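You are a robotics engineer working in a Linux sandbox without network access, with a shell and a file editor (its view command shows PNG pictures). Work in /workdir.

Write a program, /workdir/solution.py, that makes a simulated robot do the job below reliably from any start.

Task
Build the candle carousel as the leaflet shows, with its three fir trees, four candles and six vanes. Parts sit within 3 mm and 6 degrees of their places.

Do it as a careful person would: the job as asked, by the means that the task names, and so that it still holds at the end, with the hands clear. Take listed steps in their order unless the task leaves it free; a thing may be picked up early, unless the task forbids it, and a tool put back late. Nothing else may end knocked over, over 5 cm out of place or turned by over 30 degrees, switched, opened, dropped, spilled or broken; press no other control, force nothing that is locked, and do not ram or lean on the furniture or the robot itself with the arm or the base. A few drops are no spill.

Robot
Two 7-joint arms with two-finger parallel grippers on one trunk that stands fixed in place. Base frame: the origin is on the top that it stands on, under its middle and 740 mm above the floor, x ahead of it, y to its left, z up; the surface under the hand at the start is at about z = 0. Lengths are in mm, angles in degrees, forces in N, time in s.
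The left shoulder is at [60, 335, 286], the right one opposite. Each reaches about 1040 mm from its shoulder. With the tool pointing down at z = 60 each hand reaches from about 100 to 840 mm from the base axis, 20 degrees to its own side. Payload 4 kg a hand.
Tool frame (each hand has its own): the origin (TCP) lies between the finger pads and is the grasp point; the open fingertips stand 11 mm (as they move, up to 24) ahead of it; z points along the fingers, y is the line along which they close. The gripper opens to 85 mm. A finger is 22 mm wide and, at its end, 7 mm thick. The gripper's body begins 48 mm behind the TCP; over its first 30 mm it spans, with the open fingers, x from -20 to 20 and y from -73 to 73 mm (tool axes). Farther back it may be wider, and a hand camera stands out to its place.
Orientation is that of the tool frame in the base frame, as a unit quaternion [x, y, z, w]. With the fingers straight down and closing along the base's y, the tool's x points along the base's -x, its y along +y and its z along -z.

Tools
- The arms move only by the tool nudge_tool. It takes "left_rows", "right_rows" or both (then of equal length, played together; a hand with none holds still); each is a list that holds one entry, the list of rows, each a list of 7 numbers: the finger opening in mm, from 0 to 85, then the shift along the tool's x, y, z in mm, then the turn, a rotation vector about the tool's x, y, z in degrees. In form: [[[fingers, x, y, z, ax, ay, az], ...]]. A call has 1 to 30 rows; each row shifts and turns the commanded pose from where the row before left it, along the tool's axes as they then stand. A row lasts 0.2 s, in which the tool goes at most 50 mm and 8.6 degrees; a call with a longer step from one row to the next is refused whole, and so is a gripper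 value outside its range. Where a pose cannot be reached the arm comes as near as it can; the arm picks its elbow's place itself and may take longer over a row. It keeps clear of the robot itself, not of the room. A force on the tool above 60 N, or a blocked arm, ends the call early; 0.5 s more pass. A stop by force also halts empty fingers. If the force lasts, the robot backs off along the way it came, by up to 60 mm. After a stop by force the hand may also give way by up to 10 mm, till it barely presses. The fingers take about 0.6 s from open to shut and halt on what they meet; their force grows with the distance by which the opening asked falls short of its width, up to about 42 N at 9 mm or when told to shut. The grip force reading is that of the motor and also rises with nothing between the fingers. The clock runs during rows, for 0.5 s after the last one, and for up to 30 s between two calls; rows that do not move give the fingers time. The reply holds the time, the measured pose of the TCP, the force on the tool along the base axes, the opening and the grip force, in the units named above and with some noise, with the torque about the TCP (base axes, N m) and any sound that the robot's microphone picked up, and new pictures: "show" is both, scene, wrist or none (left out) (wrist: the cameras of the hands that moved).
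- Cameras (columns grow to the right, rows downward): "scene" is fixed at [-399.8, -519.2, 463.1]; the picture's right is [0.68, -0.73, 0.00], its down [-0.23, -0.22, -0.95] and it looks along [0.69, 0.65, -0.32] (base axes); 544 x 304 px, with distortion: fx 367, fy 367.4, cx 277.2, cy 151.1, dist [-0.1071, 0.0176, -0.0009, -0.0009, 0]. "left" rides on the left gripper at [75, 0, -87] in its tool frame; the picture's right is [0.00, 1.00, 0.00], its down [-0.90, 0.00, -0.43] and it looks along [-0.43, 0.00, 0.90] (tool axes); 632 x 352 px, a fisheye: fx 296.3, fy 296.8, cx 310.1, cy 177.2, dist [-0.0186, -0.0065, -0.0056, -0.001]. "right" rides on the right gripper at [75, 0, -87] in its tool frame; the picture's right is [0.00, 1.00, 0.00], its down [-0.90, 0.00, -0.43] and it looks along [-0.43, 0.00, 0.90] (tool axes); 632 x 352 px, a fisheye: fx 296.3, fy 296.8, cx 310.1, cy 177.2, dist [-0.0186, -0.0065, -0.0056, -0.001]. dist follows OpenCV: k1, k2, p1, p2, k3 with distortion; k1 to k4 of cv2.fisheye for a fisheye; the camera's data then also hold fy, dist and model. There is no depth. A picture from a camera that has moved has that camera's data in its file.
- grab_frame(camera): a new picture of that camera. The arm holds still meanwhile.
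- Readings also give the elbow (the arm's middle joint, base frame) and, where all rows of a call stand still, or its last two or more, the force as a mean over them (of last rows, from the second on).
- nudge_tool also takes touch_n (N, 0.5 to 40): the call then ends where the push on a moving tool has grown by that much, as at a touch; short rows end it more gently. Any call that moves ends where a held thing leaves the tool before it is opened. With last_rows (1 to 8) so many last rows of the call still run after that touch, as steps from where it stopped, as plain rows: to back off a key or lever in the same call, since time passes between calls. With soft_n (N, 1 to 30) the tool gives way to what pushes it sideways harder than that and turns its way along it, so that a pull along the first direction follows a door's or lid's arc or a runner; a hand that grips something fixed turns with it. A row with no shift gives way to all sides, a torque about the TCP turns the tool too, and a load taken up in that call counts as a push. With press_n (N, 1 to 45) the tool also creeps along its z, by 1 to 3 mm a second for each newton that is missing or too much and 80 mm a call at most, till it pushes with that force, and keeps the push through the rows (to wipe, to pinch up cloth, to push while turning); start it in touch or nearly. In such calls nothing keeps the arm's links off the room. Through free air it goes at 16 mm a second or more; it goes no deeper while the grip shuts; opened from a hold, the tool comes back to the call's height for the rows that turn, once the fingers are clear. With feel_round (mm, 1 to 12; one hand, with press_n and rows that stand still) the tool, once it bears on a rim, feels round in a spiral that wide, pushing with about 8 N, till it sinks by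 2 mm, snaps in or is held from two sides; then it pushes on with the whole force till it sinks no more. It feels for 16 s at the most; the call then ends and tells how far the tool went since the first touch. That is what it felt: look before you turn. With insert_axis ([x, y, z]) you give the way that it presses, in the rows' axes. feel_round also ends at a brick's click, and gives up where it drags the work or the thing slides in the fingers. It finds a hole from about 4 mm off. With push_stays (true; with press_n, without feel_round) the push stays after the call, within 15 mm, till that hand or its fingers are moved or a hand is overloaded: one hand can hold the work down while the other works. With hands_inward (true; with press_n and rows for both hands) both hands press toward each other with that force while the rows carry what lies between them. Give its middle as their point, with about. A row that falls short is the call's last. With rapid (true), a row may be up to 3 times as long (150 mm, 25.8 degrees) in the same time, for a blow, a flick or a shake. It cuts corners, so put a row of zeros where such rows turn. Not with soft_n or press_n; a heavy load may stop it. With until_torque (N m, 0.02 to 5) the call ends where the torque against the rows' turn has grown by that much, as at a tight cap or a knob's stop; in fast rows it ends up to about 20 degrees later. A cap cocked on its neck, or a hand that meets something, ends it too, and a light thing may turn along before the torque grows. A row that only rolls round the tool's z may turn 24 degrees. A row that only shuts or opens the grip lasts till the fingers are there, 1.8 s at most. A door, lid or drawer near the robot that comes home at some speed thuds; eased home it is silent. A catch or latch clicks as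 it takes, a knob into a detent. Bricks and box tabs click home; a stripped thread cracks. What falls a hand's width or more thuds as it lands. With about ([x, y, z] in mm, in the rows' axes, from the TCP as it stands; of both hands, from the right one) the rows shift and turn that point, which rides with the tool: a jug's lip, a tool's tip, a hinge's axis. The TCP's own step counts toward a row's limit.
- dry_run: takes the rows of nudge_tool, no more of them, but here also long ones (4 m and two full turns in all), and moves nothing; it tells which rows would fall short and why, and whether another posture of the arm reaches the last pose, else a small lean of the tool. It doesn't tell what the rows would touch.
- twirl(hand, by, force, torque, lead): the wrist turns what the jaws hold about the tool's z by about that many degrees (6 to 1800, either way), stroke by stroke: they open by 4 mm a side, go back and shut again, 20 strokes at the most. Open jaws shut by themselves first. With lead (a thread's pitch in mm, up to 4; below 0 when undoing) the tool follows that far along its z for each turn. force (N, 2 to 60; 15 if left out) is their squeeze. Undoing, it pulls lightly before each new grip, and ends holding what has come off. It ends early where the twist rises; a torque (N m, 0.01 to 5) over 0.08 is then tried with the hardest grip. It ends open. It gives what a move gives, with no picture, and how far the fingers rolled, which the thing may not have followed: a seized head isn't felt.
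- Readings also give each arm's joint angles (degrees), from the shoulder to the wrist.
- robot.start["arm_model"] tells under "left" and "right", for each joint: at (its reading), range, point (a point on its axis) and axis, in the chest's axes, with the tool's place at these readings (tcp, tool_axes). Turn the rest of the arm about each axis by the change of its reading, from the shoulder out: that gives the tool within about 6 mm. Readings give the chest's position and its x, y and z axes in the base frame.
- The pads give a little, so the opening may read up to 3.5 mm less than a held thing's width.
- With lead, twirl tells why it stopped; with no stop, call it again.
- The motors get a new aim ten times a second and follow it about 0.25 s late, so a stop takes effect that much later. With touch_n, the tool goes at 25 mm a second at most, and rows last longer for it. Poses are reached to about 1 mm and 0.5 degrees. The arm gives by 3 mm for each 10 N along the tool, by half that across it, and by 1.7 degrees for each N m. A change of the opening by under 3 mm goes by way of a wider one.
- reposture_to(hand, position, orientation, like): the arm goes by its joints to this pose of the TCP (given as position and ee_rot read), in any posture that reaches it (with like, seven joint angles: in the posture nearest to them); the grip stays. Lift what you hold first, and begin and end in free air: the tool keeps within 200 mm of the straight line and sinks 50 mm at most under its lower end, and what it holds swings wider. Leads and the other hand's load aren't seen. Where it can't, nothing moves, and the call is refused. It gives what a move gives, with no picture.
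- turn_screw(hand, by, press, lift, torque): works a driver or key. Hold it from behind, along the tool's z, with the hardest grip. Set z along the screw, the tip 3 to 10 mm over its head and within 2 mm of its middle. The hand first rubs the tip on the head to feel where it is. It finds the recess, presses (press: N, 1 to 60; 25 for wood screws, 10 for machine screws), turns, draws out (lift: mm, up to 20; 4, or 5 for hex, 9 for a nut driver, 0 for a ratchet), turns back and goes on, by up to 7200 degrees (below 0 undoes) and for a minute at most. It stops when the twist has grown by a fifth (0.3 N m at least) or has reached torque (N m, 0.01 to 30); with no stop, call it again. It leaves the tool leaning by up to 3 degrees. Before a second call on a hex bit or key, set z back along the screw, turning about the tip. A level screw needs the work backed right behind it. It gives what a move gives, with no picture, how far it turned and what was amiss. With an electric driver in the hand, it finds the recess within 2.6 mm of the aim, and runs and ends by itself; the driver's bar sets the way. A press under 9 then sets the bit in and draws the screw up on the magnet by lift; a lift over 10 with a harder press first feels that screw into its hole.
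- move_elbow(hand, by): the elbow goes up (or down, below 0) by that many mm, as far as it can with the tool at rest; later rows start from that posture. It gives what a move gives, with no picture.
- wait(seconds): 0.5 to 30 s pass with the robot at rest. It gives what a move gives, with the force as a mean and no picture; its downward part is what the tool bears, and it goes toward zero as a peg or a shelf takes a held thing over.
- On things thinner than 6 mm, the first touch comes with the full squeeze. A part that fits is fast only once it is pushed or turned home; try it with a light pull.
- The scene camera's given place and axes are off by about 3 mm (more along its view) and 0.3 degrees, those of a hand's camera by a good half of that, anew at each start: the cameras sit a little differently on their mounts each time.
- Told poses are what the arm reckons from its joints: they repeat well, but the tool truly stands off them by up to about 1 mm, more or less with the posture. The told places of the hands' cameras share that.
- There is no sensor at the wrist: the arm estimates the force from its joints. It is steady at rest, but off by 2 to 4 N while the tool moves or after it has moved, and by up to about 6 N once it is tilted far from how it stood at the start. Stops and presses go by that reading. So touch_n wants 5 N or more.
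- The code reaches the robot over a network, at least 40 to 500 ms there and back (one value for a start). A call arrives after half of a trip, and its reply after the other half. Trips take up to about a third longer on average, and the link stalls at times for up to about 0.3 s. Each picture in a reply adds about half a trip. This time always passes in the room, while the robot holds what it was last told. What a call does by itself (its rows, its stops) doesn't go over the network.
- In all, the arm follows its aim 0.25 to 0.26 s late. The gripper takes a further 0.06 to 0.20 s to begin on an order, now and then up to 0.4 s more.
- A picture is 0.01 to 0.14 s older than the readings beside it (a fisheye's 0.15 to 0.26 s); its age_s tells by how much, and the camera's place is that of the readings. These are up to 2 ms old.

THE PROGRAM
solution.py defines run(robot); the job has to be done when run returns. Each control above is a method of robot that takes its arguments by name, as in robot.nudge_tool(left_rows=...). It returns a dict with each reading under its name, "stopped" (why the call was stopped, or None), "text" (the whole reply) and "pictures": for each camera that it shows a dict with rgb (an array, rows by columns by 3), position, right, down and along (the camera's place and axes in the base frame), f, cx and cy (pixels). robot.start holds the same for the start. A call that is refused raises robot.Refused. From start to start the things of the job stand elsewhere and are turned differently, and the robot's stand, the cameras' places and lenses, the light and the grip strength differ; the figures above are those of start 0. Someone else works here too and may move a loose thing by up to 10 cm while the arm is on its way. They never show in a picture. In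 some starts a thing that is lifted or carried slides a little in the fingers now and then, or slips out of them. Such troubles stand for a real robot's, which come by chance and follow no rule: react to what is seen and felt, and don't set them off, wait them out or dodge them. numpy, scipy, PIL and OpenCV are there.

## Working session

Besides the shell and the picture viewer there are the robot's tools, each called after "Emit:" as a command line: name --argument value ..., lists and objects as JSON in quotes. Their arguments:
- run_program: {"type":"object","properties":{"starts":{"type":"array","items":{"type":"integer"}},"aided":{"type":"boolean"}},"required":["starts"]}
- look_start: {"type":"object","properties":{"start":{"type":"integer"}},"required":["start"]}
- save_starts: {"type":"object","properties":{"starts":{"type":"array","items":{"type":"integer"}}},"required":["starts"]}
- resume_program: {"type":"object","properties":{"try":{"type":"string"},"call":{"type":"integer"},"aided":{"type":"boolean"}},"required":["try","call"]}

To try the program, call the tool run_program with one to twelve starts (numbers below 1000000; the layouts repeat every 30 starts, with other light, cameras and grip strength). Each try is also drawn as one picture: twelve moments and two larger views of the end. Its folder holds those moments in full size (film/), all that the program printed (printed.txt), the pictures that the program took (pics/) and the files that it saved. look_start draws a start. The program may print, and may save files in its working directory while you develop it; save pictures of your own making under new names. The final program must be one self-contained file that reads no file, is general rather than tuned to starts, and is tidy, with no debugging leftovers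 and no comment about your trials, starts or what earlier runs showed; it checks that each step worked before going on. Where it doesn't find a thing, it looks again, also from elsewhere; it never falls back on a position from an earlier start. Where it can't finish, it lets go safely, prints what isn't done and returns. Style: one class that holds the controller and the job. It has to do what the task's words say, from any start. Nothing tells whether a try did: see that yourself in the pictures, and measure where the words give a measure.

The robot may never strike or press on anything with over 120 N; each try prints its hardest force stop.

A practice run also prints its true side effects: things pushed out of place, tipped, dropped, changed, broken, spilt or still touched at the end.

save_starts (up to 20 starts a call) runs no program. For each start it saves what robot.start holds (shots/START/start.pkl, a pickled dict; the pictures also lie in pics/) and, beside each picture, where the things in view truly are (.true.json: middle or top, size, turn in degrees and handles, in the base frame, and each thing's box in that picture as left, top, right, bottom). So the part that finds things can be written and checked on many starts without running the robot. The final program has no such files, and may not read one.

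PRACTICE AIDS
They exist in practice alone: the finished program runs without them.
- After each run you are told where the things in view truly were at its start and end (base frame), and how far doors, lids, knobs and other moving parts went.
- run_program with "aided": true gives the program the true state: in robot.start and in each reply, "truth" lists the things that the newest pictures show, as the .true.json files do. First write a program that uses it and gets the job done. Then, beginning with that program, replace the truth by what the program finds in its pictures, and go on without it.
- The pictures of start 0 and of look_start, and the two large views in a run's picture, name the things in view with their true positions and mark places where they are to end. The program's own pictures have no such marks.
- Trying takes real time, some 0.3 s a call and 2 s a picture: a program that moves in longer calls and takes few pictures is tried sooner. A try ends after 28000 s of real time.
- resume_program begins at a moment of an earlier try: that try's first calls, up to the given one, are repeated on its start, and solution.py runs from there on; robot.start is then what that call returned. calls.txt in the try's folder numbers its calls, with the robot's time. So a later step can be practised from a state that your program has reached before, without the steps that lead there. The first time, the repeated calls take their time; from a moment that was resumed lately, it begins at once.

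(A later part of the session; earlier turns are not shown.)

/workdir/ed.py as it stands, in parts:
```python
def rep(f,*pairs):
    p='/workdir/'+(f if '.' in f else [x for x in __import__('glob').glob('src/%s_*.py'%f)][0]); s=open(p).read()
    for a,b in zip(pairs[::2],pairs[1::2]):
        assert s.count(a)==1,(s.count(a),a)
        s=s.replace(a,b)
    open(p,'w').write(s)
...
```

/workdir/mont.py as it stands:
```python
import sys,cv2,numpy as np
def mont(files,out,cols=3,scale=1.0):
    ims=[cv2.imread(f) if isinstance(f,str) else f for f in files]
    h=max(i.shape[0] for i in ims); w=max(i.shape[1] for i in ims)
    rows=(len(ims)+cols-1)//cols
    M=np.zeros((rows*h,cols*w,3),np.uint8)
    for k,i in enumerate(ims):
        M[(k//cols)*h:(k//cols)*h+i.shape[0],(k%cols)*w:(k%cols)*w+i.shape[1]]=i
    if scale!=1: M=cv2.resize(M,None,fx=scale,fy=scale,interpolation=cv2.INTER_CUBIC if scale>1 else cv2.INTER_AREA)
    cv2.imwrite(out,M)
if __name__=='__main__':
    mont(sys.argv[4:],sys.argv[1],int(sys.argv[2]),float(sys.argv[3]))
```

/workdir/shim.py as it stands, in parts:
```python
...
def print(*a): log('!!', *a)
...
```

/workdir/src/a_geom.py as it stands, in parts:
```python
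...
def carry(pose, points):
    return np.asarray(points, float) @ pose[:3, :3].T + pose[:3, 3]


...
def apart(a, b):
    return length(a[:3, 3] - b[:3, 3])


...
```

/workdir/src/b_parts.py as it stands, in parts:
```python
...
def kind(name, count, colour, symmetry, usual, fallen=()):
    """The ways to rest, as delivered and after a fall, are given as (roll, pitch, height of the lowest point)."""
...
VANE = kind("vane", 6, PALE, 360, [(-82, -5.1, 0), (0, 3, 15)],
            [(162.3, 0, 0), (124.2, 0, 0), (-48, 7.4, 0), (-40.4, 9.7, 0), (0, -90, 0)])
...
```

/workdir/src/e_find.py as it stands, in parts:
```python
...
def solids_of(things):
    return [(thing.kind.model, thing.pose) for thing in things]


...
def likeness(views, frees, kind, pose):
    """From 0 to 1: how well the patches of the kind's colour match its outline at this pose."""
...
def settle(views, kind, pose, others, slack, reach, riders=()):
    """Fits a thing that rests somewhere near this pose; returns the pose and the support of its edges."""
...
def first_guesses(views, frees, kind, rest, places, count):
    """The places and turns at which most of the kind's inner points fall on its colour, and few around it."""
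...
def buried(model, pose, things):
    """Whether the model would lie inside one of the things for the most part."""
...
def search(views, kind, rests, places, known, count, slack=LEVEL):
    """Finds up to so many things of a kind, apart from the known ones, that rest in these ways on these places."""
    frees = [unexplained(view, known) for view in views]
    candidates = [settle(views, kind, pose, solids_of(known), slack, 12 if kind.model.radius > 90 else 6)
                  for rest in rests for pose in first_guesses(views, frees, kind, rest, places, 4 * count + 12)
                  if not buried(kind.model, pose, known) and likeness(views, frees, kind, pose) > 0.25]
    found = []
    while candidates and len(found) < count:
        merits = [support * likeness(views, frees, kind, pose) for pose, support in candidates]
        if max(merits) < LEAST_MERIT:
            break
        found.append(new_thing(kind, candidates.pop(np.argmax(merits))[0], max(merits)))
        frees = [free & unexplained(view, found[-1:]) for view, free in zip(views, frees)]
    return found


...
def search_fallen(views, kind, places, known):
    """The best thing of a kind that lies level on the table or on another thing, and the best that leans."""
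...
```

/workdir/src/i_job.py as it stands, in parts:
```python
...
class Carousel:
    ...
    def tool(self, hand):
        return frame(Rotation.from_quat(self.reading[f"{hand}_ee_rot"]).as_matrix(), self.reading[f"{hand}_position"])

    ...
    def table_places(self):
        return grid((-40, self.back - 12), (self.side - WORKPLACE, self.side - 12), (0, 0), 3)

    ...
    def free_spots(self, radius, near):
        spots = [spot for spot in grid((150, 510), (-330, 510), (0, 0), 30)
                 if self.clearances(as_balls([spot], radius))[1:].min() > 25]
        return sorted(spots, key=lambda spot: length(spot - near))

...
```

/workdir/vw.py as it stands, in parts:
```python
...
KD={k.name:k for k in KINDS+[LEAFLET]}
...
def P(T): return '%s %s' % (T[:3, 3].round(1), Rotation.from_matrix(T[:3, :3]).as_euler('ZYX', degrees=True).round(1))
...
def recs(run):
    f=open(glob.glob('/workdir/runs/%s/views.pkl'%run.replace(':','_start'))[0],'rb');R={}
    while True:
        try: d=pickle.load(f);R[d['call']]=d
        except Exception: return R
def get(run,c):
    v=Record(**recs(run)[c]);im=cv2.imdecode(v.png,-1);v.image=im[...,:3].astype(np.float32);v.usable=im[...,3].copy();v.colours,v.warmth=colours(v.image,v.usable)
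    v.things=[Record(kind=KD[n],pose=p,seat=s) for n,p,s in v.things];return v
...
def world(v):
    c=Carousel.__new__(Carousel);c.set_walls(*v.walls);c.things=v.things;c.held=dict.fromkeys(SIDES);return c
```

```bash
cd /workdir && cat src/c_vision.py src/d_view.py src/f_room.py shim.py; cat t28.py; cat vw.py; cat ed.py
```

```text
# ---------------------------------------------------------------- pictures


def lens(view, angle):
    square = angle * angle
    return 1 + square * (view.dist[0] + square * (view.dist[1] + square * (view.dist[2] + square * view.dist[3])))


def project(view, points):
    local = (points - view.eye) @ view.axes
    aside = np.maximum(np.hypot(local[..., 0], local[..., 1]), 1e-9)
    angle = np.arctan2(aside, local[..., 2])
    return view.centre + view.focal * local[..., :2] * (angle * lens(view, np.minimum(angle, 1.25)) / aside)[..., None]


def sight(view, pixels):
    plane = (np.asarray(pixels, float) - view.centre) / view.focal
    angle = bent = np.minimum(length(plane), 1.15)
    for _ in range(6):
        angle = bent / lens(view, angle)
    local = np.concatenate([unit(plane) * np.sin(angle)[..., None], np.cos(angle)[..., None]], -1)
    return local @ view.axes.T


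def at_height(view, pixels, height):
    rays = sight(view, pixels)
    return view.eye + rays * ((height - view.eye[2]) / np.minimum(rays[..., 2], -1e-3))[..., None]


def sample(image, pixels, smooth=True):
    pixels = np.asarray(pixels, np.float32)
    count = pixels.size // 2
    rows = np.resize(pixels, (count // 256 + 1, 256, 2))
    values = cv2.remap(image, rows, None, cv2.INTER_LINEAR if smooth else cv2.INTER_NEAREST)
    return values.reshape(-1, *image.shape[2:])[:count].reshape(pixels.shape[:-1] + image.shape[2:])


def hidden(view, points, model, pose, margin):
    """Which points the model, grown by the margin, hides from the camera."""
    back = inverse(pose)
    eye = carry(back, view.eye)
    rays = carry(back, points) - eye
    covered = np.zeros(len(points), bool)
    near = length(np.cross(unit(rays), model.middle - eye)) < model.radius + margin
    if near.any():
        for solid in model.solids:
            rate = rays[near] @ solid.normals.T + 1e-12
            reach = (solid.offsets + margin - solid.normals @ eye) / rate
            covered[near] |= np.where(rate < 0, reach, 0).max(1) < np.minimum(np.where(rate > 0, reach, 1).min(1), 1)
    return covered


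def in_sight(view, points, others):
    """Which points lie in the usable part of the view, with none of the other models in front."""
    shown = sample(view.usable, project(view, points), False) > 0
    for model, pose in others:
        shown[shown] = ~hidden(view, points[shown], model, pose, -0.15)
    return shown


def visible_edges(view, model, pose, others):
    """The numbers of the model's edge points that the view shows, and which of them lie on a rim or outline."""
    edges = model.edges
    toward = carry(inverse(pose), view.eye) - edges[:, :3]
    first, second = (toward * edges[:, 6:9]).sum(1) > 0, (toward * edges[:, 9:]).sum(1) > 0
    sharp = model.is_hole | ((edges[:, 6:9] * edges[:, 9:]).sum(1) < 0.5)
    chosen = np.flatnonzero((first != second) | (first & sharp))
    chosen = chosen[in_sight(view, carry(pose, edges[chosen, :3]), [(model, pose), *others])]
    return chosen, (model.is_hole | (first != second))[chosen]


def find_edges(view, points, directions, reach):
    """Looks across each edge, up to reach pixels to either side: the normals, offsets and contrasts found."""
    pixels = project(view, points)
    along = unit(project(view, points + 0.1 * directions) - pixels)
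    across = along[:, ::-1] * (1, -1)
    steps = np.arange(-2 * reach - 3, 2 * reach + 4) / 2
    line = pixels[:, None] + steps[:, None] * across[:, None]
    colours = sum(sample(view.image, line + k * along[:, None]) for k in (-1, 0, 1)) / 3
    slope = length(ndimage.gaussian_filter1d(colours, 1.3, axis=1, order=1, mode="nearest"))
    left, middle, right = slope[:, 2:-4], slope[:, 3:-3], slope[:, 4:-2]
    merit = np.where((middle >= left) & (middle > right), middle, 0) * np.exp(-(steps[3:-3] / reach) ** 2)
    best = np.arange(len(points)), merit.argmax(1)
    between_steps = (right - left)[best] / np.maximum(2 * (2 * middle - left - right)[best], 1e-6)
    brightness = colours[:, 3:-3].mean(2)[best]
    contrast = np.where(merit[best] > 0, middle[best], 0) / (0.6 + 0.022 * brightness)
    return across, steps[3:-3][best[1]] + np.clip(between_steps, -1, 1) / 2, contrast


def fit(views, model, pose, slack, others=(), axes=np.eye(3), reaches=(6, 4, 2, 2)):
    """Moves the model until its edges lie on those of the views.

    The slack tells how far it may well be off: three shifts along the given axes and three turns about them.
    Returns the pose and the share of its rims and outline that the views bear out.
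    """
    slack = np.maximum(slack, 1e-3) * np.array([1, 1, 1, np.pi / 180, np.pi / 180, np.pi / 180])
    moved, support = np.zeros(6), 0.0
    for reach in reaches:
        middle = carry(pose, model.middle)
        found = []
        for view in views:
            chosen, outline = visible_edges(view, model, pose, others)
            if len(chosen) < 8:
                continue
            points = carry(pose, model.edges[chosen, :3])
            across, offsets, contrast = find_edges(view, points, model.edges[chosen, 3:6] @ pose[:3, :3].T, reach)
            pulls = ((project(view, points[:, None] + 0.1 * np.eye(3)) - project(view, points)[:, None])
                     * across[:, None]).sum(2) * 10
            rates = np.hstack([pulls @ axes, np.cross(points - middle, pulls) @ axes])
            found.append((rates, offsets, contrast, outline))
        if not found:
            return pose, 0.0
        rates, offsets, contrast, outline = map(np.concatenate, zip(*found))
        trust = np.clip(contrast / 3, 0, 1) ** 2 * np.where(outline, 1.0, 0.5)
        step = np.zeros(6)
        for scale in (reach, reach / 2, reach / 4, reach / 4):
            weights = 2 * trust / (1 + ((offsets - rates @ step) / scale) ** 2) ** 2
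            step = np.linalg.solve((rates.T * weights) @ rates + np.diag(slack ** -2),
                                   (rates.T * weights) @ offsets - moved / slack ** 2)
        moved += step
        spin = Rotation.from_rotvec(axes @ step[3:]).as_matrix()
        pose = frame(spin, middle + axes @ step[:3] - spin @ middle) @ pose
        agrees = (np.abs(offsets - rates @ step) < 0.9) & (contrast > 1)
        support = agrees[outline].sum() / max(outline.sum(), 12)
    return pose, support


def best_fit(fits):
    return max(fits, key=lambda result: result[1])


MOUNT = shift(75, 0, -87) @ turn("y", -25.5) @ turn("z", 90)
PAD_EDGES = [((9.5, 42.5, 9.5), (-10.4, 42.5, 9.5)), ((-10.4, 42.5, 9.5), (-10.4, 42.5, -28)),
             ((9.5, 42.5, 9.5), (9.5, 50.5, 9.5)), ((9.5, 45.3, 9.5), (9.5, 45.3, -28))]


def finger(gap):
    """How far the fingertips stand ahead of the TCP, and the (y, z) of a finger's three outer joints."""
    swing = np.arcsin((gap / 2 - 5.5) / 57.5)
    tip = 57.5 * np.cos(swing) - 33
    crank = np.radians(33.3) - swing
    return tip, np.array([(gap / 2 + 7.7, tip - 44.5), (gap / 2 + 25.7, tip - 51),
                          (30.6 + 31.7 * np.cos(crank), -83.5 + 31.7 * np.sin(crank))])


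def fill(view, mask, clouds, corner=(0, 0), value=1):
    """Paints the outline of each cloud of points into the mask."""
    for cloud in clouds:
        pixels = np.round((project(view, cloud) - corner) * 8).astype(np.int32)
        cv2.fillConvexPoly(mask, cv2.convexHull(pixels), value, cv2.LINE_8, 3)
    return mask


def beside_fingers(view, gap):
    """The part of a hand camera's picture that the lens lights and the hand does not hide."""
    height, width = view.image.shape[:2]
    usable = cv2.circle(np.zeros((height, width), np.uint8), (width // 2, height // 2), int(0.475 * width), 1, -1)
    usable[:3] = usable[-20:] = 0
    tip, (inner, outer, crank) = finger(gap)
    half = gap / 2
    pieces = [(11, [(half - 0.5, tip + 0.5), (half + 9, tip + 0.5), (half + 13, tip - 10), (half + 14, tip - 38),
                    (half - 0.5, tip - 38)]),
              (14, [(half + 8, tip - 36), (half + 15, tip - 37), outer + (5, 4), crank + (7, 0), (half, -70)]),
              (20.5, [inner + (-6, 4), inner + (0, 7), inner + (7, 2), (25, -75), (7, -72)])]
    return fill(view, usable, [carry(view.tool, [(x, side * y, z) for x in (-wide, 0, wide) for y, z in outline])
                               for wide, outline in pieces for side in (1, -1)], value=0)


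def colours(image, usable):
    """Sorts the pixels by material. The grey table, the least warm of the large areas, serves as white."""
    level = np.log(cv2.GaussianBlur(image, (0, 0), 0.8) + 4)
    tint = level[..., :2] - level[..., 1:]
    greyish = (usable > 0) & (np.abs(tint).max(2) < 0.25) & (level[..., 1] > np.log(45))
    white, bright = np.zeros(2, np.float32), np.median(level)
    if greyish.sum() > 500:
        tints, levels = tint[greyish][::7], level[..., 1][greyish][::7]
        near = tints.sum(1) <= np.percentile(tints.sum(1), 30)
        for _ in range(3):
            white, bright = np.median(tints[near], 0), np.median(levels[near])
            near = length(tints - white) <= max(0.04, length(tints - white).min())
    red, yellow = np.moveaxis(tint - white, 2, 0)
    shade = level[..., 1] - bright
    grey = np.hypot(red, yellow) < 0.08 - 0.16 * np.minimum(shade, 0)

    def with_fringe(patch):
        return (cv2.blur(patch.astype(np.float32), (3, 3)) > 0.25) & ~grey | patch & (shade > 0)

    rules = {GREEN: with_fringe((red < -0.25) & (yellow > 0.1)),
             RED: with_fringe(red > 0.25 + 0.7 * np.maximum(yellow, 0) - 0.15 * np.minimum(shade, -0.3)),
             BRASS: with_fringe((yellow > 0.16) & (yellow > 0.08 + 1.85 * red)
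                                | (shade > 0.35) & (red < 0.05) & (yellow > 0.05)),
             PALE: (yellow > 0.16) & (yellow > 0.98 * red) & (shade > -1.5),
             DARK: (red > 0.04 - 0.12 * shade) & (shade < -0.15) | (shade < -1.6),
             TABLE: grey}
    return np.select(list(rules.values()), list(rules), OTHER).astype(np.uint8), red + 0.1 * shade


def make_view(picture, position, gap, offset, balls=np.zeros((0, 4))):
    """A hand camera's picture with all that is needed to measure in it, taken with the TCP at this position.

    The offset corrects the camera's mount, and the balls cover what else of the robot may be in sight.
    """
    left, _, right = np.linalg.svd(np.array([picture["right"], picture["down"], picture["along"]], float).T)
    tool = frame(left @ right @ MOUNT[:3, :3].T, position)
    view = Record(image=np.asarray(picture["rgb"], np.float32), tool=tool, axes=left @ right,
                  eye=carry(tool, MOUNT[:3, 3] + offset), centre=np.array([picture["cx"], picture["cy"]]) - 0.5,
                  focal=np.array([picture["f"], picture["fy"]]), dist=picture["dist"])
    view.usable = beside_fingers(view, gap)
    for ball in balls:
        ray = unit(ball[:3] - view.eye)
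        if between(ray, view.axes[:, 2]) < 75:
            rim = unit(np.cross(spokes(12) @ view.axes.T, ray))
            fill(view, view.usable, [ball[:3] + (ball[3] + 2) * rim], value=0)
    view.colours, view.warmth = colours(view.image, view.usable)
    return view


def mount_offset(picture):
    """How far a hand camera sits from its told place, from where its picture shows the open pads."""
    edges = np.vstack([edge_line(*np.multiply(ends, (1, side, 1)), -UP, -UP, spacing)
                       for ends, spacing in zip(PAD_EDGES, (1.4, 1.6, 0.8, 3.1)) for side in (1, -1)])
    pads = Record(solids=[], edges=edges, is_hole=np.ones(len(edges), bool), middle=np.zeros(3), radius=0)
    view = make_view(picture, np.zeros(3), 85, np.zeros(3))
    view.eye, view.axes, view.usable = MOUNT[:3, 3], MOUNT[:3, :3], np.ones_like(view.usable)
    fits = [fit([view], pads, shift(*start), (3, 3, 3, 0, 0, 0), reaches=(12, 8, 5, 3, 2, 2))
            for start in [(0, 0, 0), *product((-2, 2), (-1.5, 1.5), (-2, 2))]]
    return -best_fit(fits)[0][:3, 3]


# ---------------------------------------------------------------- the room

WORKPLACE = 1085
ROBOT_FEET = [block((-130, 75), (-52, 52), (0, 115)), block((-300, 20), (-25, 25), (0, 800)),
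              *(prism(spokes(16)[:, :2] * radius, low, high, shift(60, y))
                for y in (-330, 330) for radius, low, high in ((50, 0, 240), (78, 225, 345)))]


def surroundings(back, side):
    """The table, the walls at its corner, the window's sill and frame, and the kit of the next workplace."""
    far = 2000
    return [block(*extent, spacing=far) for extent in (
        ((-far, far), (-far, far), (-far, 0)),
        ((back, far), (-far, far), (0, far)), ((-far, far), (side, far), (0, far)),
        ((-far, back - 300), (side - 95, far), (200, 260)), ((-far, back - 340), (side - 42, far), (250, far)),
        ((back - 620, back - 185), (-far, side - WORKPLACE), (0, 140)))]


def warmer_beyond(views, places, direction):
    """From 0 to 1 for each place: how clearly the grey table gives way to something warmer there. Unseen is nan."""
    probes = places[..., None, :] + np.array([-12, -8, -4, 4, 8, 12])[:, None] * direction
    total, weights = 0, 0
    for view in views:
        pixels = project(view, probes)
        warmth = sample(view.warmth, pixels)
        weight = sample(view.usable, pixels, False).min(-1) / length(places - view.eye) ** 4
        total = total + weight * np.tanh((warmth[..., 3:].mean(-1) - warmth[..., :3].mean(-1)) / 0.07)
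        weights = weights + weight
    return total / np.where(weights > 0, weights, np.nan)


def find_wall(views, axis, across, along):
    """Where the foot of the wall runs that bounds this axis; None if the views show no such wall."""
    offsets = np.arange(*across, 3.0)
    places = offsets[:, None, None] * np.eye(3)[axis] + np.arange(*along, 10.0)[:, None] * np.eye(3)[1 - axis]
    steps = warmer_beyond(views, places, np.eye(3)[axis])
    merits = np.nansum(steps, 1) / (np.isfinite(steps).sum(1) + 10)
    return offsets[merits.argmax()] - 4 if merits.max() > 0.45 else None


def find_leaflets(views, back, side):
    """The leaflets that stand along the back wall."""
    xs, ys = np.arange(back - 320, back - 100, 3.0), np.arange(side - 1800, side, 6.0)
    places = xs[:, None, None] * np.eye(3)[0] + ys[:, None] * np.eye(3)[1]
    merits = ndimage.uniform_filter1d(np.nan_to_num(warmer_beyond(views, places, np.eye(3)[0])), 70, mode="constant")
    leaflets = []
    while merits.max() > 0.5:
        row, column = np.unravel_index(merits.argmax(), merits.shape)
        pose, merit = fit(views, LEAFLET.model, shift(xs[row], ys[column]), (3, 15, 0, 0, 0, 1), reaches=(10, 8, 6, 4))
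        leaflets.append(new_thing(LEAFLET, pose, merit))
        merits[:, np.abs(ys - ys[column]) < 400] = 0
    return leaflets




# ======== development shim
import warnings; warnings.filterwarnings("ignore", "Gimbal")
import pickle, time, builtins, traceback
np.set_printoptions(suppress=True, linewidth=200, precision=1)
DROPS = {}
_log = open('log.txt', 'w')
def log(*a): builtins.print(*a, file=_log, flush=True)
def print(*a): log('!!', *a)
def P(T): return '%s %s' % (T[:3, 3], Rotation.from_matrix(T[:3, :3]).as_euler('ZYX', degrees=True))
class Logged(Carousel):
    calls = 0; depth = 0
    def __init__(s, robot):
        s.shots = open('views.pkl', 'wb'); s.t0 = time.time(); s.rng = np.random.default_rng(int(robot.start['pictures']['left']['rgb'].sum())); super().__init__(robot); log('offsets', s.offsets)
    def command(s, hand, goal, control, **a):
        s.calls += 1
        try: return super().command(hand, goal, control, **a)
        except s.robot.Refused as x: log('!! refused', x, s.joints(hand), np.array(a.get('like', 0)), s.joints(OTHER_HAND[hand])); raise
        finally:
            r = s.reading
            if 'show' not in a: log('  c%d %.0fs' % (s.calls, r['clock']), hand[0], 'rep' if 'like' in a else 'gl', {k: v for k, v in a.items() if k.endswith('_n')} or '', goal[:3, 3], 'err', (s.tool(hand) - goal)[:3, 3], 'F', np.array(r[hand + '_force']), 'gap', s.gap(hand), (r['stopped'] or '')[:14] + (r['stopped'] or '')[30:62], ('!!arm %.0f' % m) if (m := s.clearances(arm_balls(hand, s.joints(hand))).min()) < 15 else '')
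    def look(s, hand):
        v = super().look(hand); v.call = s.calls
        d = {k: x for k, x in vars(v).items() if k not in ('image', 'colours', 'warmth', 'usable')}
        d.update(hand=hand, png=cv2.imencode('.png', np.dstack([v.image.astype(np.uint8), v.usable]))[1], things=[(t.kind.name, t.pose, t.seat is not None) for t in s.things], truth=s.reading.get('truth'), walls=(s.back, s.side), gap=s.gap(hand), held={h: x and (x.thing.kind.name, x.pose) for h, x in s.held.items()})
        pickle.dump(d, s.shots); s.shots.flush(); log('  c%d look' % s.calls, hand[0]); return v
    def locate(s, t, views, *a, **k):
        p = t.pose
        try: return super().locate(t, views, *a, **k)
        finally: log(' locate', t.kind.name, 'merit %.2f' % t.merit, P(t.pose), 'd', (t.pose - p)[:3, 3], twist(p, t.pose))
    def measure_grip(s, h, *a, **k):
        H = s.held[h]; p = inverse(H.pose)
        try: return super().measure_grip(h, *a, **k)
        finally: q = inverse(H.pose); log(' grip', H.thing.kind.name, 'merit %.2f' % H.thing.merit, 'at', q[:3, 3], 'd', (q - p)[:3, 3], p[:3, :3] @ twist(p, q))
    def survey(s):
        super().survey(); log('walls', s.back, s.side)
        for t in s.things: log(' found', t.kind.name, '%.2f' % t.merit, P(t.pose))
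    def choose_pick(s, step, t):
        t0 = time.process_time(); r = super().choose_pick(step, t)
        if not r: return log('!! nopick', t.kind.name, P(t.pose))
        g, st = r; log('PICK', t.kind.name, t.pose[:3, 3], st.hand, 'grip', [x is g for x in step.grips].index(True), P(st.tool), 'cost %.1f' % st.cost, 'cpu %.1f' % (time.process_time() - t0)); return r
    def put_in(s, step, st): log('PUT', step.kind.name, st.hand, P(st.tool), 'cost %.1f' % st.cost); return super().put_in(step, st)
    def route(s, h, g):
        r = super().route(h, g)
        if r is None:
            B = np.vstack([s.body(h, q) for q in np.linspace(s.joints(h), g.joints, 30)]); c = s.clearances(B); o = s.body(OTHER_HAND[h], s.joints(OTHER_HAND[h]))
            log(' noroute', h, s.joints(h), g.joints, [(i, round(c[i])) for i in np.flatnonzero(c < 20).tolist()], 'arm %.0f goal %.0f' % (gap_between(B, o), gap_between(s.body(h, g.joints), o)))
        return r
    def follow(s, h, poses, **o):
        if DROPS and s.held[h] and len(poses) > 3 and not o and s.rng.random() < DROPS.get(s.held[h].thing.kind.name, 0):
            n = s.held[h].thing.kind.name; DROPS[n] *= .3; super().follow(h, poses[:s.rng.integers(1, len(poses))]); log('DROP', n, P(s.held[h].thing.pose)); s.fingers(h, s.held[h].width + 10); s.fingers(h, 0)
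        return super().follow(h, poses, **o)
    def swing(s, h, a, b):
        if DROPS and s.held[h] and not s.held[OTHER_HAND[h]] and s.rng.random() < DROPS.get(s.held[h].thing.kind.name, 0) * .2:
            n = s.held[h].thing.kind.name; DROPS[n] *= .3; super().swing(h, a, Record(joints=a.joints + s.rng.uniform(.2, .9) * (b.joints - a.joints))); log('DROP carried', n, P(s.held[h].thing.pose)); s.fingers(h, s.held[h].width + 10); s.fingers(h, 0)
        try: return super().swing(h, a, b)
        finally:
            e = length(links(h, s.joints(h))[0] - links(h, b.joints)[0])
            if e > 60 or np.abs(s.joints(h) - b.joints).max() > 45: log('  drift %.0f' % e, s.joints(h), b.joints)
    def shove(s, t): t0 = time.process_time(); r = super().shove(t); log('!! SHOVE', t.kind.name, P(t.pose), r, 'cpu %.0f' % (time.process_time() - t0)); return r
    def lay_down(s, *a): log('LAYDOWN'); return super().lay_down(*a)
    def seek(s):
        t = s.lost[0]; log('SEEK', t.kind.name, P(t.pose)); t0 = time.process_time(); super().seek(); t = s.things[-1]; log('SEEK got %.2f' % t.merit, P(t.pose), 'seated' * bool(t.seat), 'cpu %.0f' % (time.process_time() - t0))
    def inspect(s):
        log('INSPECT'); super().inspect(); T = [t for t in s.things if t.seat]; D = [t.pose[2, 3] - (t.seat.parent.pose @ t.seat.pose)[2, 3] for t in T]
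        log('!! inspected: least %.2f %s, highest %.1f %s' % (*min((t.merit, t.kind.name) for t in T), max(D), T[np.argmax(D)].kind.name), 'vanes', np.array([t.pose[2, 3] for t in s.all_of(VANE)]))
    def set_down(s, *a, **k): log('SETDOWN'); return super().set_down(*a, **k)
    def meeting(s, *a):
        t0 = time.process_time(); r = super().meeting(*a); log('MEET', a[0], r and [P(x.tool) for x in r], 'cpu %.1f' % (time.process_time() - t0)); return r
    def lower_into(s, h, *a):
        c = s.calls; n = s.held[h].thing.kind.name; super().lower_into(h, *a); r = s.tool(h)[2, 3] - a[0][2, 3]; log(' LOWERED', n, 'height', r and round(r, 1), 'calls', s.calls - c, 'off', (s.tool(h) - a[0])[:3, 3] @ np.array([np.cross(a[0][:3, 1], UP), a[0][:3, 1]]).T); return r
def run(robot):
    c = Logged(robot)
    try: c.build()
    except BaseException: log('!!', traceback.format_exc()); raise
    finally: log('END %.0f s sim, %.0f s real, %d calls' % (c.reading['clock'], time.time() - c.t0, c.calls))
from vw import *
import warnings; warnings.simplefilter('ignore')
def go(run,last,name):
    cs=[c for c in recs(run) if c<=last][-4:];V=[get(run,c) for c in cs];k=KD[name];w=world(V[-1]);known=w.things
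    print(run,cs,[P(t.pose) for t in known if t.kind is LEAFLET],[t for t in V[-1].truth if name in t['name']][:1])
    frees=[unexplained(v,known) for v in V];places=w.table_places()
    for rest in k.usual+k.fallen:
        for pose in first_guesses(V,frees,k,rest,places,16):
            if not buried(k.model,pose,known) and likeness(V,frees,k,pose)>.25:
                for sl in (LEVEL,LEANING):
                    p,s=settle(V,k,pose,solids_of(known),sl,6);print('  ',P(pose),'->',P(p),'sup %.2f like %.2f low %.1f'%(s,likeness(V,frees,k,p),carry(p,k.model.cloud)[:,2].min()))
go('013:50',461,'hub');go('013:48',59,'turntable')
import pickle,glob,sys
for _f in sorted(glob.glob('/workdir/src/[a-z]_*.py')): exec(open(_f).read())
from mont import mont
np.set_printoptions(suppress=True,linewidth=200,precision=2)
KD={k.name:k for k in KINDS+[LEAFLET]}
PAL=np.array([(170,170,170),(0,200,0),(0,0,255),(0,255,255),(90,160,230),(40,50,100),(255,120,0)],np.uint8)
def P(T): return '%s %s' % (T[:3, 3].round(1), Rotation.from_matrix(T[:3, :3]).as_euler('ZYX', degrees=True).round(1))
@lru_cache(None)
def recs(run):
    f=open(glob.glob('/workdir/runs/%s/views.pkl'%run.replace(':','_start'))[0],'rb');R={}
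    while True:
        try: d=pickle.load(f);R[d['call']]=d
        except Exception: return R
def get(run,c):
    v=Record(**recs(run)[c]);im=cv2.imdecode(v.png,-1);v.image=im[...,:3].astype(np.float32);v.usable=im[...,3].copy();v.colours,v.warmth=colours(v.image,v.usable)
    v.things=[Record(kind=KD[n],pose=p,seat=s) for n,p,s in v.things];return v
def pic(v,items=None,lab=False,z=1,box=None,g=.6):
    im=(PAL[v.colours]*np.where(v.usable>0,1,.4)[...,None]).astype(np.uint8) if lab else (255*(v.image[...,::-1]/255)**g).astype(np.uint8)
    if items is None: items=solids_of(v.things)
    x0,y0,x1,y1=box or (0,0,im.shape[1],im.shape[0]);im=cv2.resize(im[y0:y1,x0:x1],None,fx=z,fy=z,interpolation=cv2.INTER_CUBIC)
    for m,T in items:
        c,o=visible_edges(v,m,T,[i for i in items if i[1] is not T])
        for q in project(v,carry(T,m.edges[c[o],:3])): cv2.circle(im,tuple(int(round(a*8)) for a in((q-(x0,y0)+.5)*z-.5)),6 if z>1.5 else 2,(0,255,0),-1,cv2.LINE_AA,3)
    cv2.putText(im,str(v.call),(3,14),0,.5,(255,255,255));return im
if __name__=='__main__':
    ims=[];mode='';
    for a in sys.argv[1:]:
        if ':' in a: run=a
        elif a[0]=='-': mode=a
        else: ims.append(pic(get(run,int(a)),[] if 'r' in mode or 'l' in mode else None,'l' in mode,*((2,(158,110,474,286)) if 'z' in mode else ())))
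    mont(ims,'/workdir/v/a.png',min(3,len(ims)))
def world(v):
    c=Carousel.__new__(Carousel);c.set_walls(*v.walls);c.things=v.things;c.held=dict.fromkeys(SIDES);return c
def rep(f,*pairs):
    p='/workdir/'+(f if '.' in f else [x for x in __import__('glob').glob('src/%s_*.py'%f)][0]); s=open(p).read()
    for a,b in zip(pairs[::2],pairs[1::2]):
        assert s.count(a)==1,(s.count(a),a)
        s=s.replace(a,b)
    open(p,'w').write(s)
def method(f,name,new):
    import re
    p='/workdir/'+(f if '.' in f else __import__('glob').glob('src/%s_*.py'%f)[0]); s=open(p).read()
    m=re.search(r'^( *)def %s\(.*?(?=\n+(?: {0,%s}\S|\Z))'%(name,len(re.search(r'^( *)def %s\('%name,s,re.M).group(1))),s,re.M|re.S)
    s=s[:m.start()]+new.strip('\n')+s[m.end():]; open(p,'w').write(s)
```

```bash
cd /workdir && cat > t29.py <<'E'
from vw import *
import warnings,time; warnings.simplefilter('ignore')
def go(run,last,name):
    cs=[c for c in recs(run) if c<=last][-4:];V=[get(run,c) for c in cs];k=KD[name];w=world(V[-1]);known=w.things
    print(run,cs,[t['centre'] for t in V[-1].truth if name in t['name']][:1])
    t0=time.time()
    for t in search_fallen(V,k,w.table_places(),known): print('  ',P(t.pose),'%.2f'%t.merit,'low %.1f'%carry(t.pose,k.model.cloud)[:,2].min())
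    print('  cpu %.0f'%(time.time()-t0))
go('013:50',461,'hub');go('013:48',59,'turntable')
E
python3 - <<'E'
from ed import *
rep('e','''    candidates = [settle(views, kind, pose, solids_of(known), slack, 12 if kind.model.radius > 90 else 6)
                  for rest in rests for pose in first_guesses(views, frees, kind, rest, places, 4 * count + 12)
                  if not buried(kind.model, pose, known) and likeness(views, frees, kind, pose) > 0.25]
''','''    guesses = [pose for rest in rests for pose in first_guesses(views, frees, kind, rest, places, 4 * count + 12)
               if not buried(kind.model, pose, known) and likeness(views, frees, kind, pose) > 0.25]
    fits = [settle(views, kind, pose, solids_of(known), slack, reach)
            for pose in guesses for reach in ((6, 12, 20) if kind.count == 1 else (6,))]
    candidates = [(pose, support) for pose, support in fits if carry(pose, kind.model.cloud)[:, 2].min() > -5]
''')
E
python3 t29.py; grep -h "SEEK" runs/013*/log.txt | head -70
```

```text
013:50 [449, 452, 459, 461] [[595.0, 596.0, 21.0]]
   [598.  596.6  -1.3] [17.9  0.  -0. ] 0.60 low -0.3
   [587.  584.1  39.4] [-46.4   3.6 172.1] 0.65 low -2.9
  cpu 25
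013:48 [48, 51, 53, 59] [[464.0, 128.0, 17.0]]
   [464.3 127.8  -0.9] [-5.9 -0.   0. ] 0.76 low 0.1
   [464.3 127.9  -0.8] [114.2   0.2  -0.3] 0.65 low -0.1
  cpu 23
SEEK turntable [393.6  83.3 273.2] [95.   0.2 -0.1]
SEEK got 0.84 [393.   83.8  32.3] [-18.5   0.    0. ] seated cpu 1
SEEK tree [ 457.4 -217.    88.8] [51.9 -3.2  1.1]
SEEK got 0.60 [ 461.8 -194.8   21.2] [-108.9   79.  -180. ]  cpu 3
SEEK socket [ 236.9 -147.2   69. ] [-0.  -0.1  0.1]
SEEK socket [ 236.9 -147.2   69. ] [-0.  -0.1  0.1]
SEEK got 0.59 [ 222.3 -211.3   30.6] [ 179.7   -0.  -180. ]  cpu 6
SEEK socket [ 164.5 -218.    69.9] [ 0.1  0.2 -0.1]
SEEK socket [ 164.5 -218.    69.9] [ 0.1  0.2 -0.1]
SEEK got 0.52 [ 160.9 -326.3    9.4] [68.9 75.  -0. ]  cpu 5
SEEK socket [ 397.3 -330.     0.7] [ 0.  0. -0.]
SEEK got 0.81 [ 456.9 -355.    -0.3] [ 0. -0.  0.]  cpu 4
SEEK socket [453.5 153.6  15.6] [-85.3   0.   -0. ]
SEEK got 0.64 [451.1 155.2  23.8] [ 0.9  3.6 16. ]  cpu 3
SEEK candle [453.8 154.1 117.9] [-25.4   0.   -0.2]
SEEK got 0.65 [452.3 154.5  25.6] [4.7 0.  0. ] seated cpu 1
SEEK column [304.5 518.1  64.5] [-0.1  0.   0. ]
SEEK got 0.80 [303.7 518.8   0.4] [-0.  0.  0.]  cpu 2
SEEK hub [485.8 304.   55. ] [23.7  0.1 -0.2]
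SEEK got 0.86 [484.  304.6   0.8] [16.8 -0.   0. ]  cpu 19
SEEK hub [484.4 303.8  37.7] [16.6 -0.1  0.2]
SEEK got 0.84 [482.4 304.2   1.2] [24.1 -0.   0. ]  cpu 20
SEEK vane [158.3 314.4  75. ] [ 82.5  -5.  -82.2]
SEEK vane [158.3 314.4  75. ] [ 82.5  -5.  -82.2]
SEEK got 0.70 [145.4 311.5   6.9] [ 47.2  -5.1 -82. ]  cpu 14
SEEK vane [ 503.8 -148.3   54.1] [-133.1  -28.5   20.3]
SEEK got 0.88 [ 487.1 -134.3   21.2] [172.1  -0.  124.2]  cpu 14
SEEK candle [350.  -12.5   0. ] [0. 0. 0.]
SEEK got 0.69 [ 350.2 -287.9    6.1] [ 0.  -0.4 -8.8]  cpu 3
SEEK socket [ 129.  -167.    -0.4] [-0.  0.  0.]
SEEK got 0.74 [136.3 -94.1  -0.3] [0. 0. 0.]  cpu 6
SEEK candle [ 345.3 -326.4   71.6] [0.  0.1 0.1]
SEEK got 0.82 [ 345.3 -326.2    8.6] [ 0.  0. -0.]  cpu 3
SEEK column [396.9 -49.8 245.1] [-67.   -0.3  -0.1]
SEEK got 0.74 [397.8 -49.9  65.4] [-6.9  0.  -0. ] seated cpu 1
SEEK tree [ 468.8 -187.1   38.5] [ 0.1 -0.3  0.2]
SEEK tree [ 468.8 -187.1   38.5] [ 0.1 -0.3  0.2]
SEEK got 0.63 [ 467.  -187.9    0. ] [ 0. -0.  0.]  cpu 2
SEEK candle [315.7 -50.2  68. ] [ 0.2 -0.1  0.1]
SEEK got 0.78 [315.5 -50.6   8.4] [-0.  0.  0.]  cpu 4
SEEK turntable [463.7 129.1  54.1] [2.1 0.  0.2]
SEEK got 0.76 [464.  128.   10.1] [ 60.4   0.6 178.4]  cpu 11
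SEEK turntable [464.  128.   10.1] [ 60.4   0.6 178.4]
SEEK got 0.76 [464.4 127.7  -1.2] [-5.8  0.   0. ]  cpu 12
SEEK socket [123.7 267.   -0.4] [0. 0. 0.]
SEEK got 0.76 [ 96.7 171.8  -0.3] [ 0.  0. -0.]  cpu 6
SEEK socket [ 96.7 171.8  -0.3] [ 0.  0. -0.]
SEEK got 0.77 [ 96.9 171.9  -0.2] [0. 0. 0.]  cpu 5
SEEK hub [494.3 656.   37.3] [29.4  0.1 -0. ]
SEEK got 0.84 [493.6 656.6   1.3] [29.4 -0.   0. ]  cpu 16
SEEK socket [344.2 102.2   0.1] [ 0. -0.  0.]
SEEK got 0.56 [385.8  68.4  -0.3] [ 0. -0. -0.]  cpu 5
SEEK socket [ 619.2 -121.1   51.1] [-0.3  0.  -0.3]
SEEK got 0.65 [ 632.1 -129.8    9.2] [-6.8 75.  -0. ]  cpu 4
SEEK column [495.4 556.4  48.1] [ 0.1 -0.2 -0. ]
SEEK got 0.78 [495.9 556.    0.3] [-0. -0.  0.]  cpu 2
SEEK hub [494.6 444.8  54.5] [-29.9  -0.1  -0.1]
SEEK got 0.84 [496.4 444.8   1.4] [20.7 -0.   0. ]  cpu 13
SEEK vane [467.7  48.1 221.7] [-90.4 -28.6 -89.8]
SEEK got 0.72 [469.8  11.8   4.8] [165.8  -5.1 -82. ]  cpu 14
SEEK turntable [429.5 144.3  -0.8] [-32.7  -0.    0. ]
SEEK got 0.81 [388.3 170.4   0.1] [-33.1  -0.    0. ]  cpu 11
SEEK column [407.  368.8 271.7] [-23.2  -0.1  -0.2]
SEEK got 0.69 [406.6 463.2  44.7] [-105.3   73.1 -159.8]  cpu 3
SEEK hub [588.4 583.9 196.5] [-45.8   0.3  -0.4]
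SEEK hub [588.4 583.9 196.5] [-45.8   0.3  -0.4]
SEEK got 0.29 [400.  357.3 176.6] [28.2 -0.  -0. ] seated cpu 0
SEEK hub [400.  357.3 176.6] [28.2 -0.  -0. ]
SEEK got 0.65 [587.1 583.9  39.2] [-49.5   4.4 172.3]  cpu 10
SEEK vane [526.3 329.6 723.5] [-179.6   63.5    0.7]
```

```bash
cd /workdir && grep -n -v "^  c" runs/013_start50/log.txt | tail -42 | cut -c1-200
```

```text
1003: locate base merit 0.56 [403.4 357.7  -0.5] [ 6.7 -0.   0. ] d [-0.8  0.6 -0.1] [ 0. -0.  0.]
1004: locate vane merit 0.00 [526.5 329.8 724. ] [-178.6   62.9    1.3] d [0. 0. 0.] [0. 0. 0.]
1005: locate vane merit 0.70 [311.7 390.4  57.2] [-85.1  -1.7 175.5] d [-1.   0.9  0.6] [ 0.  0. -0.]
1006:SEEK got 0.65 [587.1 583.5  39.4] [-48.9   5.8 173. ]  cpu 10
1007:SEEK vane [526.5 329.8 724. ] [-178.6   62.9    1.3]
1012: locate base merit 0.76 [403.4 358.3  -0.7] [ 6.7 -0.   0. ] d [ 0.   0.6 -0.2] [-0.  0.  0.]
1030:SEEK got 0.21 [559.5 249.4   6. ] [122.9 -90.    0. ]  cpu 15
1032: grip vane merit 0.76 at [11.9 -0.  41.8] d [-0.1 -0.   0.3] [-0.2 -0.4 -0.1]
1033:MEET left ['[480.  154.4 146.1] [ 89.1  44.8 179.4]', '[480.1  78.1 194.1] [  26.9  -24.2 -141.1]'] cpu 1.8
1034: noroute left [  0.8 -15.    0.8  69.9  -0.1  62.2   0.2] [ -5.8  35.9   0.  110.2 -57.1  56.7 -40.9] [] arm -67 goal -67
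1048: grip vane merit 0.82 at [11.9  0.1 41.6] d [-0.   0.1 -0.3] [-0.1  0.   0.1]
1056: grip vane merit 0.85 at [-13.8  17.1  99.7] d [-1.3 -0.4 -0.3] [ 0.5 -0.7 -0. ]
1057:MEET right ['[480.8  78.5 194.1] [  26.7  -24.2 -140.8]', '[479.7 154.7 146.2] [  91.3   45.  -179.1]'] cpu 0.7
1062: grip vane merit 0.87 at [-13.8  17.2  99.7] d [ 0.   0.1 -0. ] [ 0.1 -0.1 -0.4]
1070: grip vane merit 0.90 at [11.6  0.2 40.8] d [-0.4  0.2 -1.2] [-0.1  0.6 -0.1]
1071:MEET left ['[479.8 154.6 145.1] [ 89.8  45.3 179.9]', '[480.1  77.7 193.7] [  26.7  -24.5 -140.6]'] cpu 0.7
1076: grip vane merit 0.82 at [11.6  0.3 40.4] d [ 0.1  0.  -0.4] [-0.1 -0.  -0.1]
1084: grip vane merit 0.85 at [-13.6  17.1 100.1] d [-1.2 -0.4  0.1] [ 0.5 -1.2 -0. ]
1085:MEET right ['[480.4  77.7 194.1] [  26.7  -24.3 -140.7]', '[479.5 154.7 146.1] [  91.8   45.2 -178.7]'] cpu 0.7
1090: grip vane merit 0.88 at [-13.6  17.2 100.2] d [0.  0.1 0. ] [ 0.  -0.1 -0.3]
1098: grip vane merit 0.92 at [11.6  0.1 41.1] d [-0.4  0.1 -0.9] [-0.   0.4 -0.4]
1099:LAYDOWN
1100:!! Setback: there is no free spot for the vane
1102: grip vane merit 0.90 at [11.8  0.2 40.7] d [ 0.2  0.  -0.4] [-0.1  0.5 -0. ]
1103:LAYDOWN
1104:!! Setback: there is no free spot for the vane
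1106: grip vane merit 0.90 at [11.9  0.2 40.6] d [ 0.1  0.  -0.1] [-0.1  0.1  0. ]
1107:LAYDOWN
1108:!! Setback: there is no free spot for the vane
1110: grip vane merit 0.92 at [11.9  0.2 40.6] d [ 0.  0. -0.] [-0.1 -0.  -0. ]
1111:LAYDOWN
1112:!! Setback: there is no free spot for the vane
1114: grip vane merit 0.85 at [11.9  0.2 40.6] d [ 0.  0. -0.] [-0.1  0.  -0. ]
1115:LAYDOWN
1116:!! Setback: there is no free spot for the vane
1118: grip vane merit 0.90 at [11.9  0.3 40.6] d [0. 0. 0.] [-0. -0.  0.]
1119:LAYDOWN
1120:!! Setback: there is no free spot for the vane
1121:LAYDOWN
1122:!! Setback: there is no free spot for the vane
1128:!! Not done: 1 x hub, 6 x vane not in place.
1129:END 1604 s sim, 1489 s real, 837 calls
```

```bash
cd /workdir && cat > t30.py <<'E'
from vw import *
run='013:50';cs=list(recs(run));v=get(run,cs[-1]);w=world(v)
for t in w.things: print(t.kind.name,t.pose[:3,3].round(),end='; ')
print(v.held['left'][0],v.walls)
vane=min([t for t in w.things if t.kind is VANE],key=lambda t:apart(t.pose,v.tool))
w.held['left']=Record(thing=vane,pose=v.held['left'][1],width=11)
print(VANE.model.radius,[len(w.free_spots(VANE.model.radius+m,v.tool[:3,3])) for m in (50,0,-20)])
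E
python3 t30.py; grep -n -v "^  c" runs/013_start50/log.txt | grep -B12 -A3 "723.5" | head -40 | cut -c1-180
```

```text
leaflet [556. 339.   0.]; base [403. 358.  -1.]; vane rack [344. 672.   0.]; candle rack [257. 102.   1.]; candle [330. 415.  24.]; candle [462. 429.  24.]; candle [346. 284.  25.]; candle [477. 300.  25.]; tree [399. 401.  35.]; tree [369. 331.  35.]; tree [445. 340.  35.]; socket [476. 300.  16.]; socket [331. 416.  16.]; socket [461. 429.  16.]; socket [346. 286.  16.]; vane [391. 837.   4.]; turntable [404. 358.  31.]; column [403. 360.  65.]; vane [431. 545.   5.]; vane [466.  28.   4.]; vane [374. 626.   5.]; vane [312. 390.  57.]; hub [587. 584.  39.]; vane [559. 249.   6.]; vane (np.float64(752.0), np.float64(942.0))
65.07381624887817 [1, 10, 46]
585:MEET left ['[481.1  76.5  93.7] [  91.6   43.2 -178.9]', '[481.4   8.3 134.3] [ -43.8   33.1 -150.4]'] cpu 0.1
595: grip vane merit 0.61 at [ 22.7 -20.8  24. ] d [-0.  -0.   0.1] [-0.1  0.2 -0.1]
603: grip vane merit 0.83 at [-12.8  17.5 100.1] d [-0.4 -0.   0.1] [ 0.1 -0.5  0.2]
604:MEET right ['[479.9   7.8 134. ] [  26.9  -24.4 -140.8]', '[479.8  84.7  86.2] [  90.7   45.1 -179.5]'] cpu 0.1
610: grip vane merit 0.83 at [-13.   17.4 100.1] d [-0.2 -0.   0.1] [ 0.2 -0.5 -0.3]
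618: grip vane merit 0.75 at [11.5  0.2 41.3] d [-0.5  0.2 -0.7] [-0.   0.3 -0.2]
619:PUT vane left [398.6 318.  225.9] [  88.1    0.3 -180. ] cost 2.0
623: grip vane merit 0.82 at [11.5  0.2 41.2] d [-0.   0.  -0.1] [-0.2 -0.  -0.2]
624: locate hub merit 0.12 [400.  357.3 176.6] [28.2 -0.  -0. ] d [0. 0. 0.] [0. 0. 0.]
625:!! Setback: the hub is not where it should be
626:SEEK hub [400.  357.3 176.6] [28.2 -0.  -0. ]
636: locate base merit 0.56 [403.5 357.7  -0.5] [ 6.7 -0.   0. ] d [ 0.8  1.  -0.4] [ 0. -0.  0.]
637: locate vane merit 0.00 [526.3 329.6 723.5] [-179.6   63.5    0.7] d [0. 0. 0.] [0. 0. 0.]
638:SEEK got 0.65 [587.1 583.9  39.2] [-49.5   4.4 172.3]  cpu 10
639:SEEK vane [526.3 329.6 723.5] [-179.6   63.5    0.7]
644: locate base merit 0.78 [403.6 358.   -0.6] [ 6.7 -0.   0. ] d [ 0.1  0.3 -0.1] [-0.  0. -0.]
645:SEEK got 0.50 [430.3 547.1   4. ] [  0.8  -5.1 -82. ]  cpu 6
647: grip vane merit 0.74 at [11.6  0.2 41. ] d [ 0.1 -0.  -0.2] [-0.1  0.2 -0.1]
```

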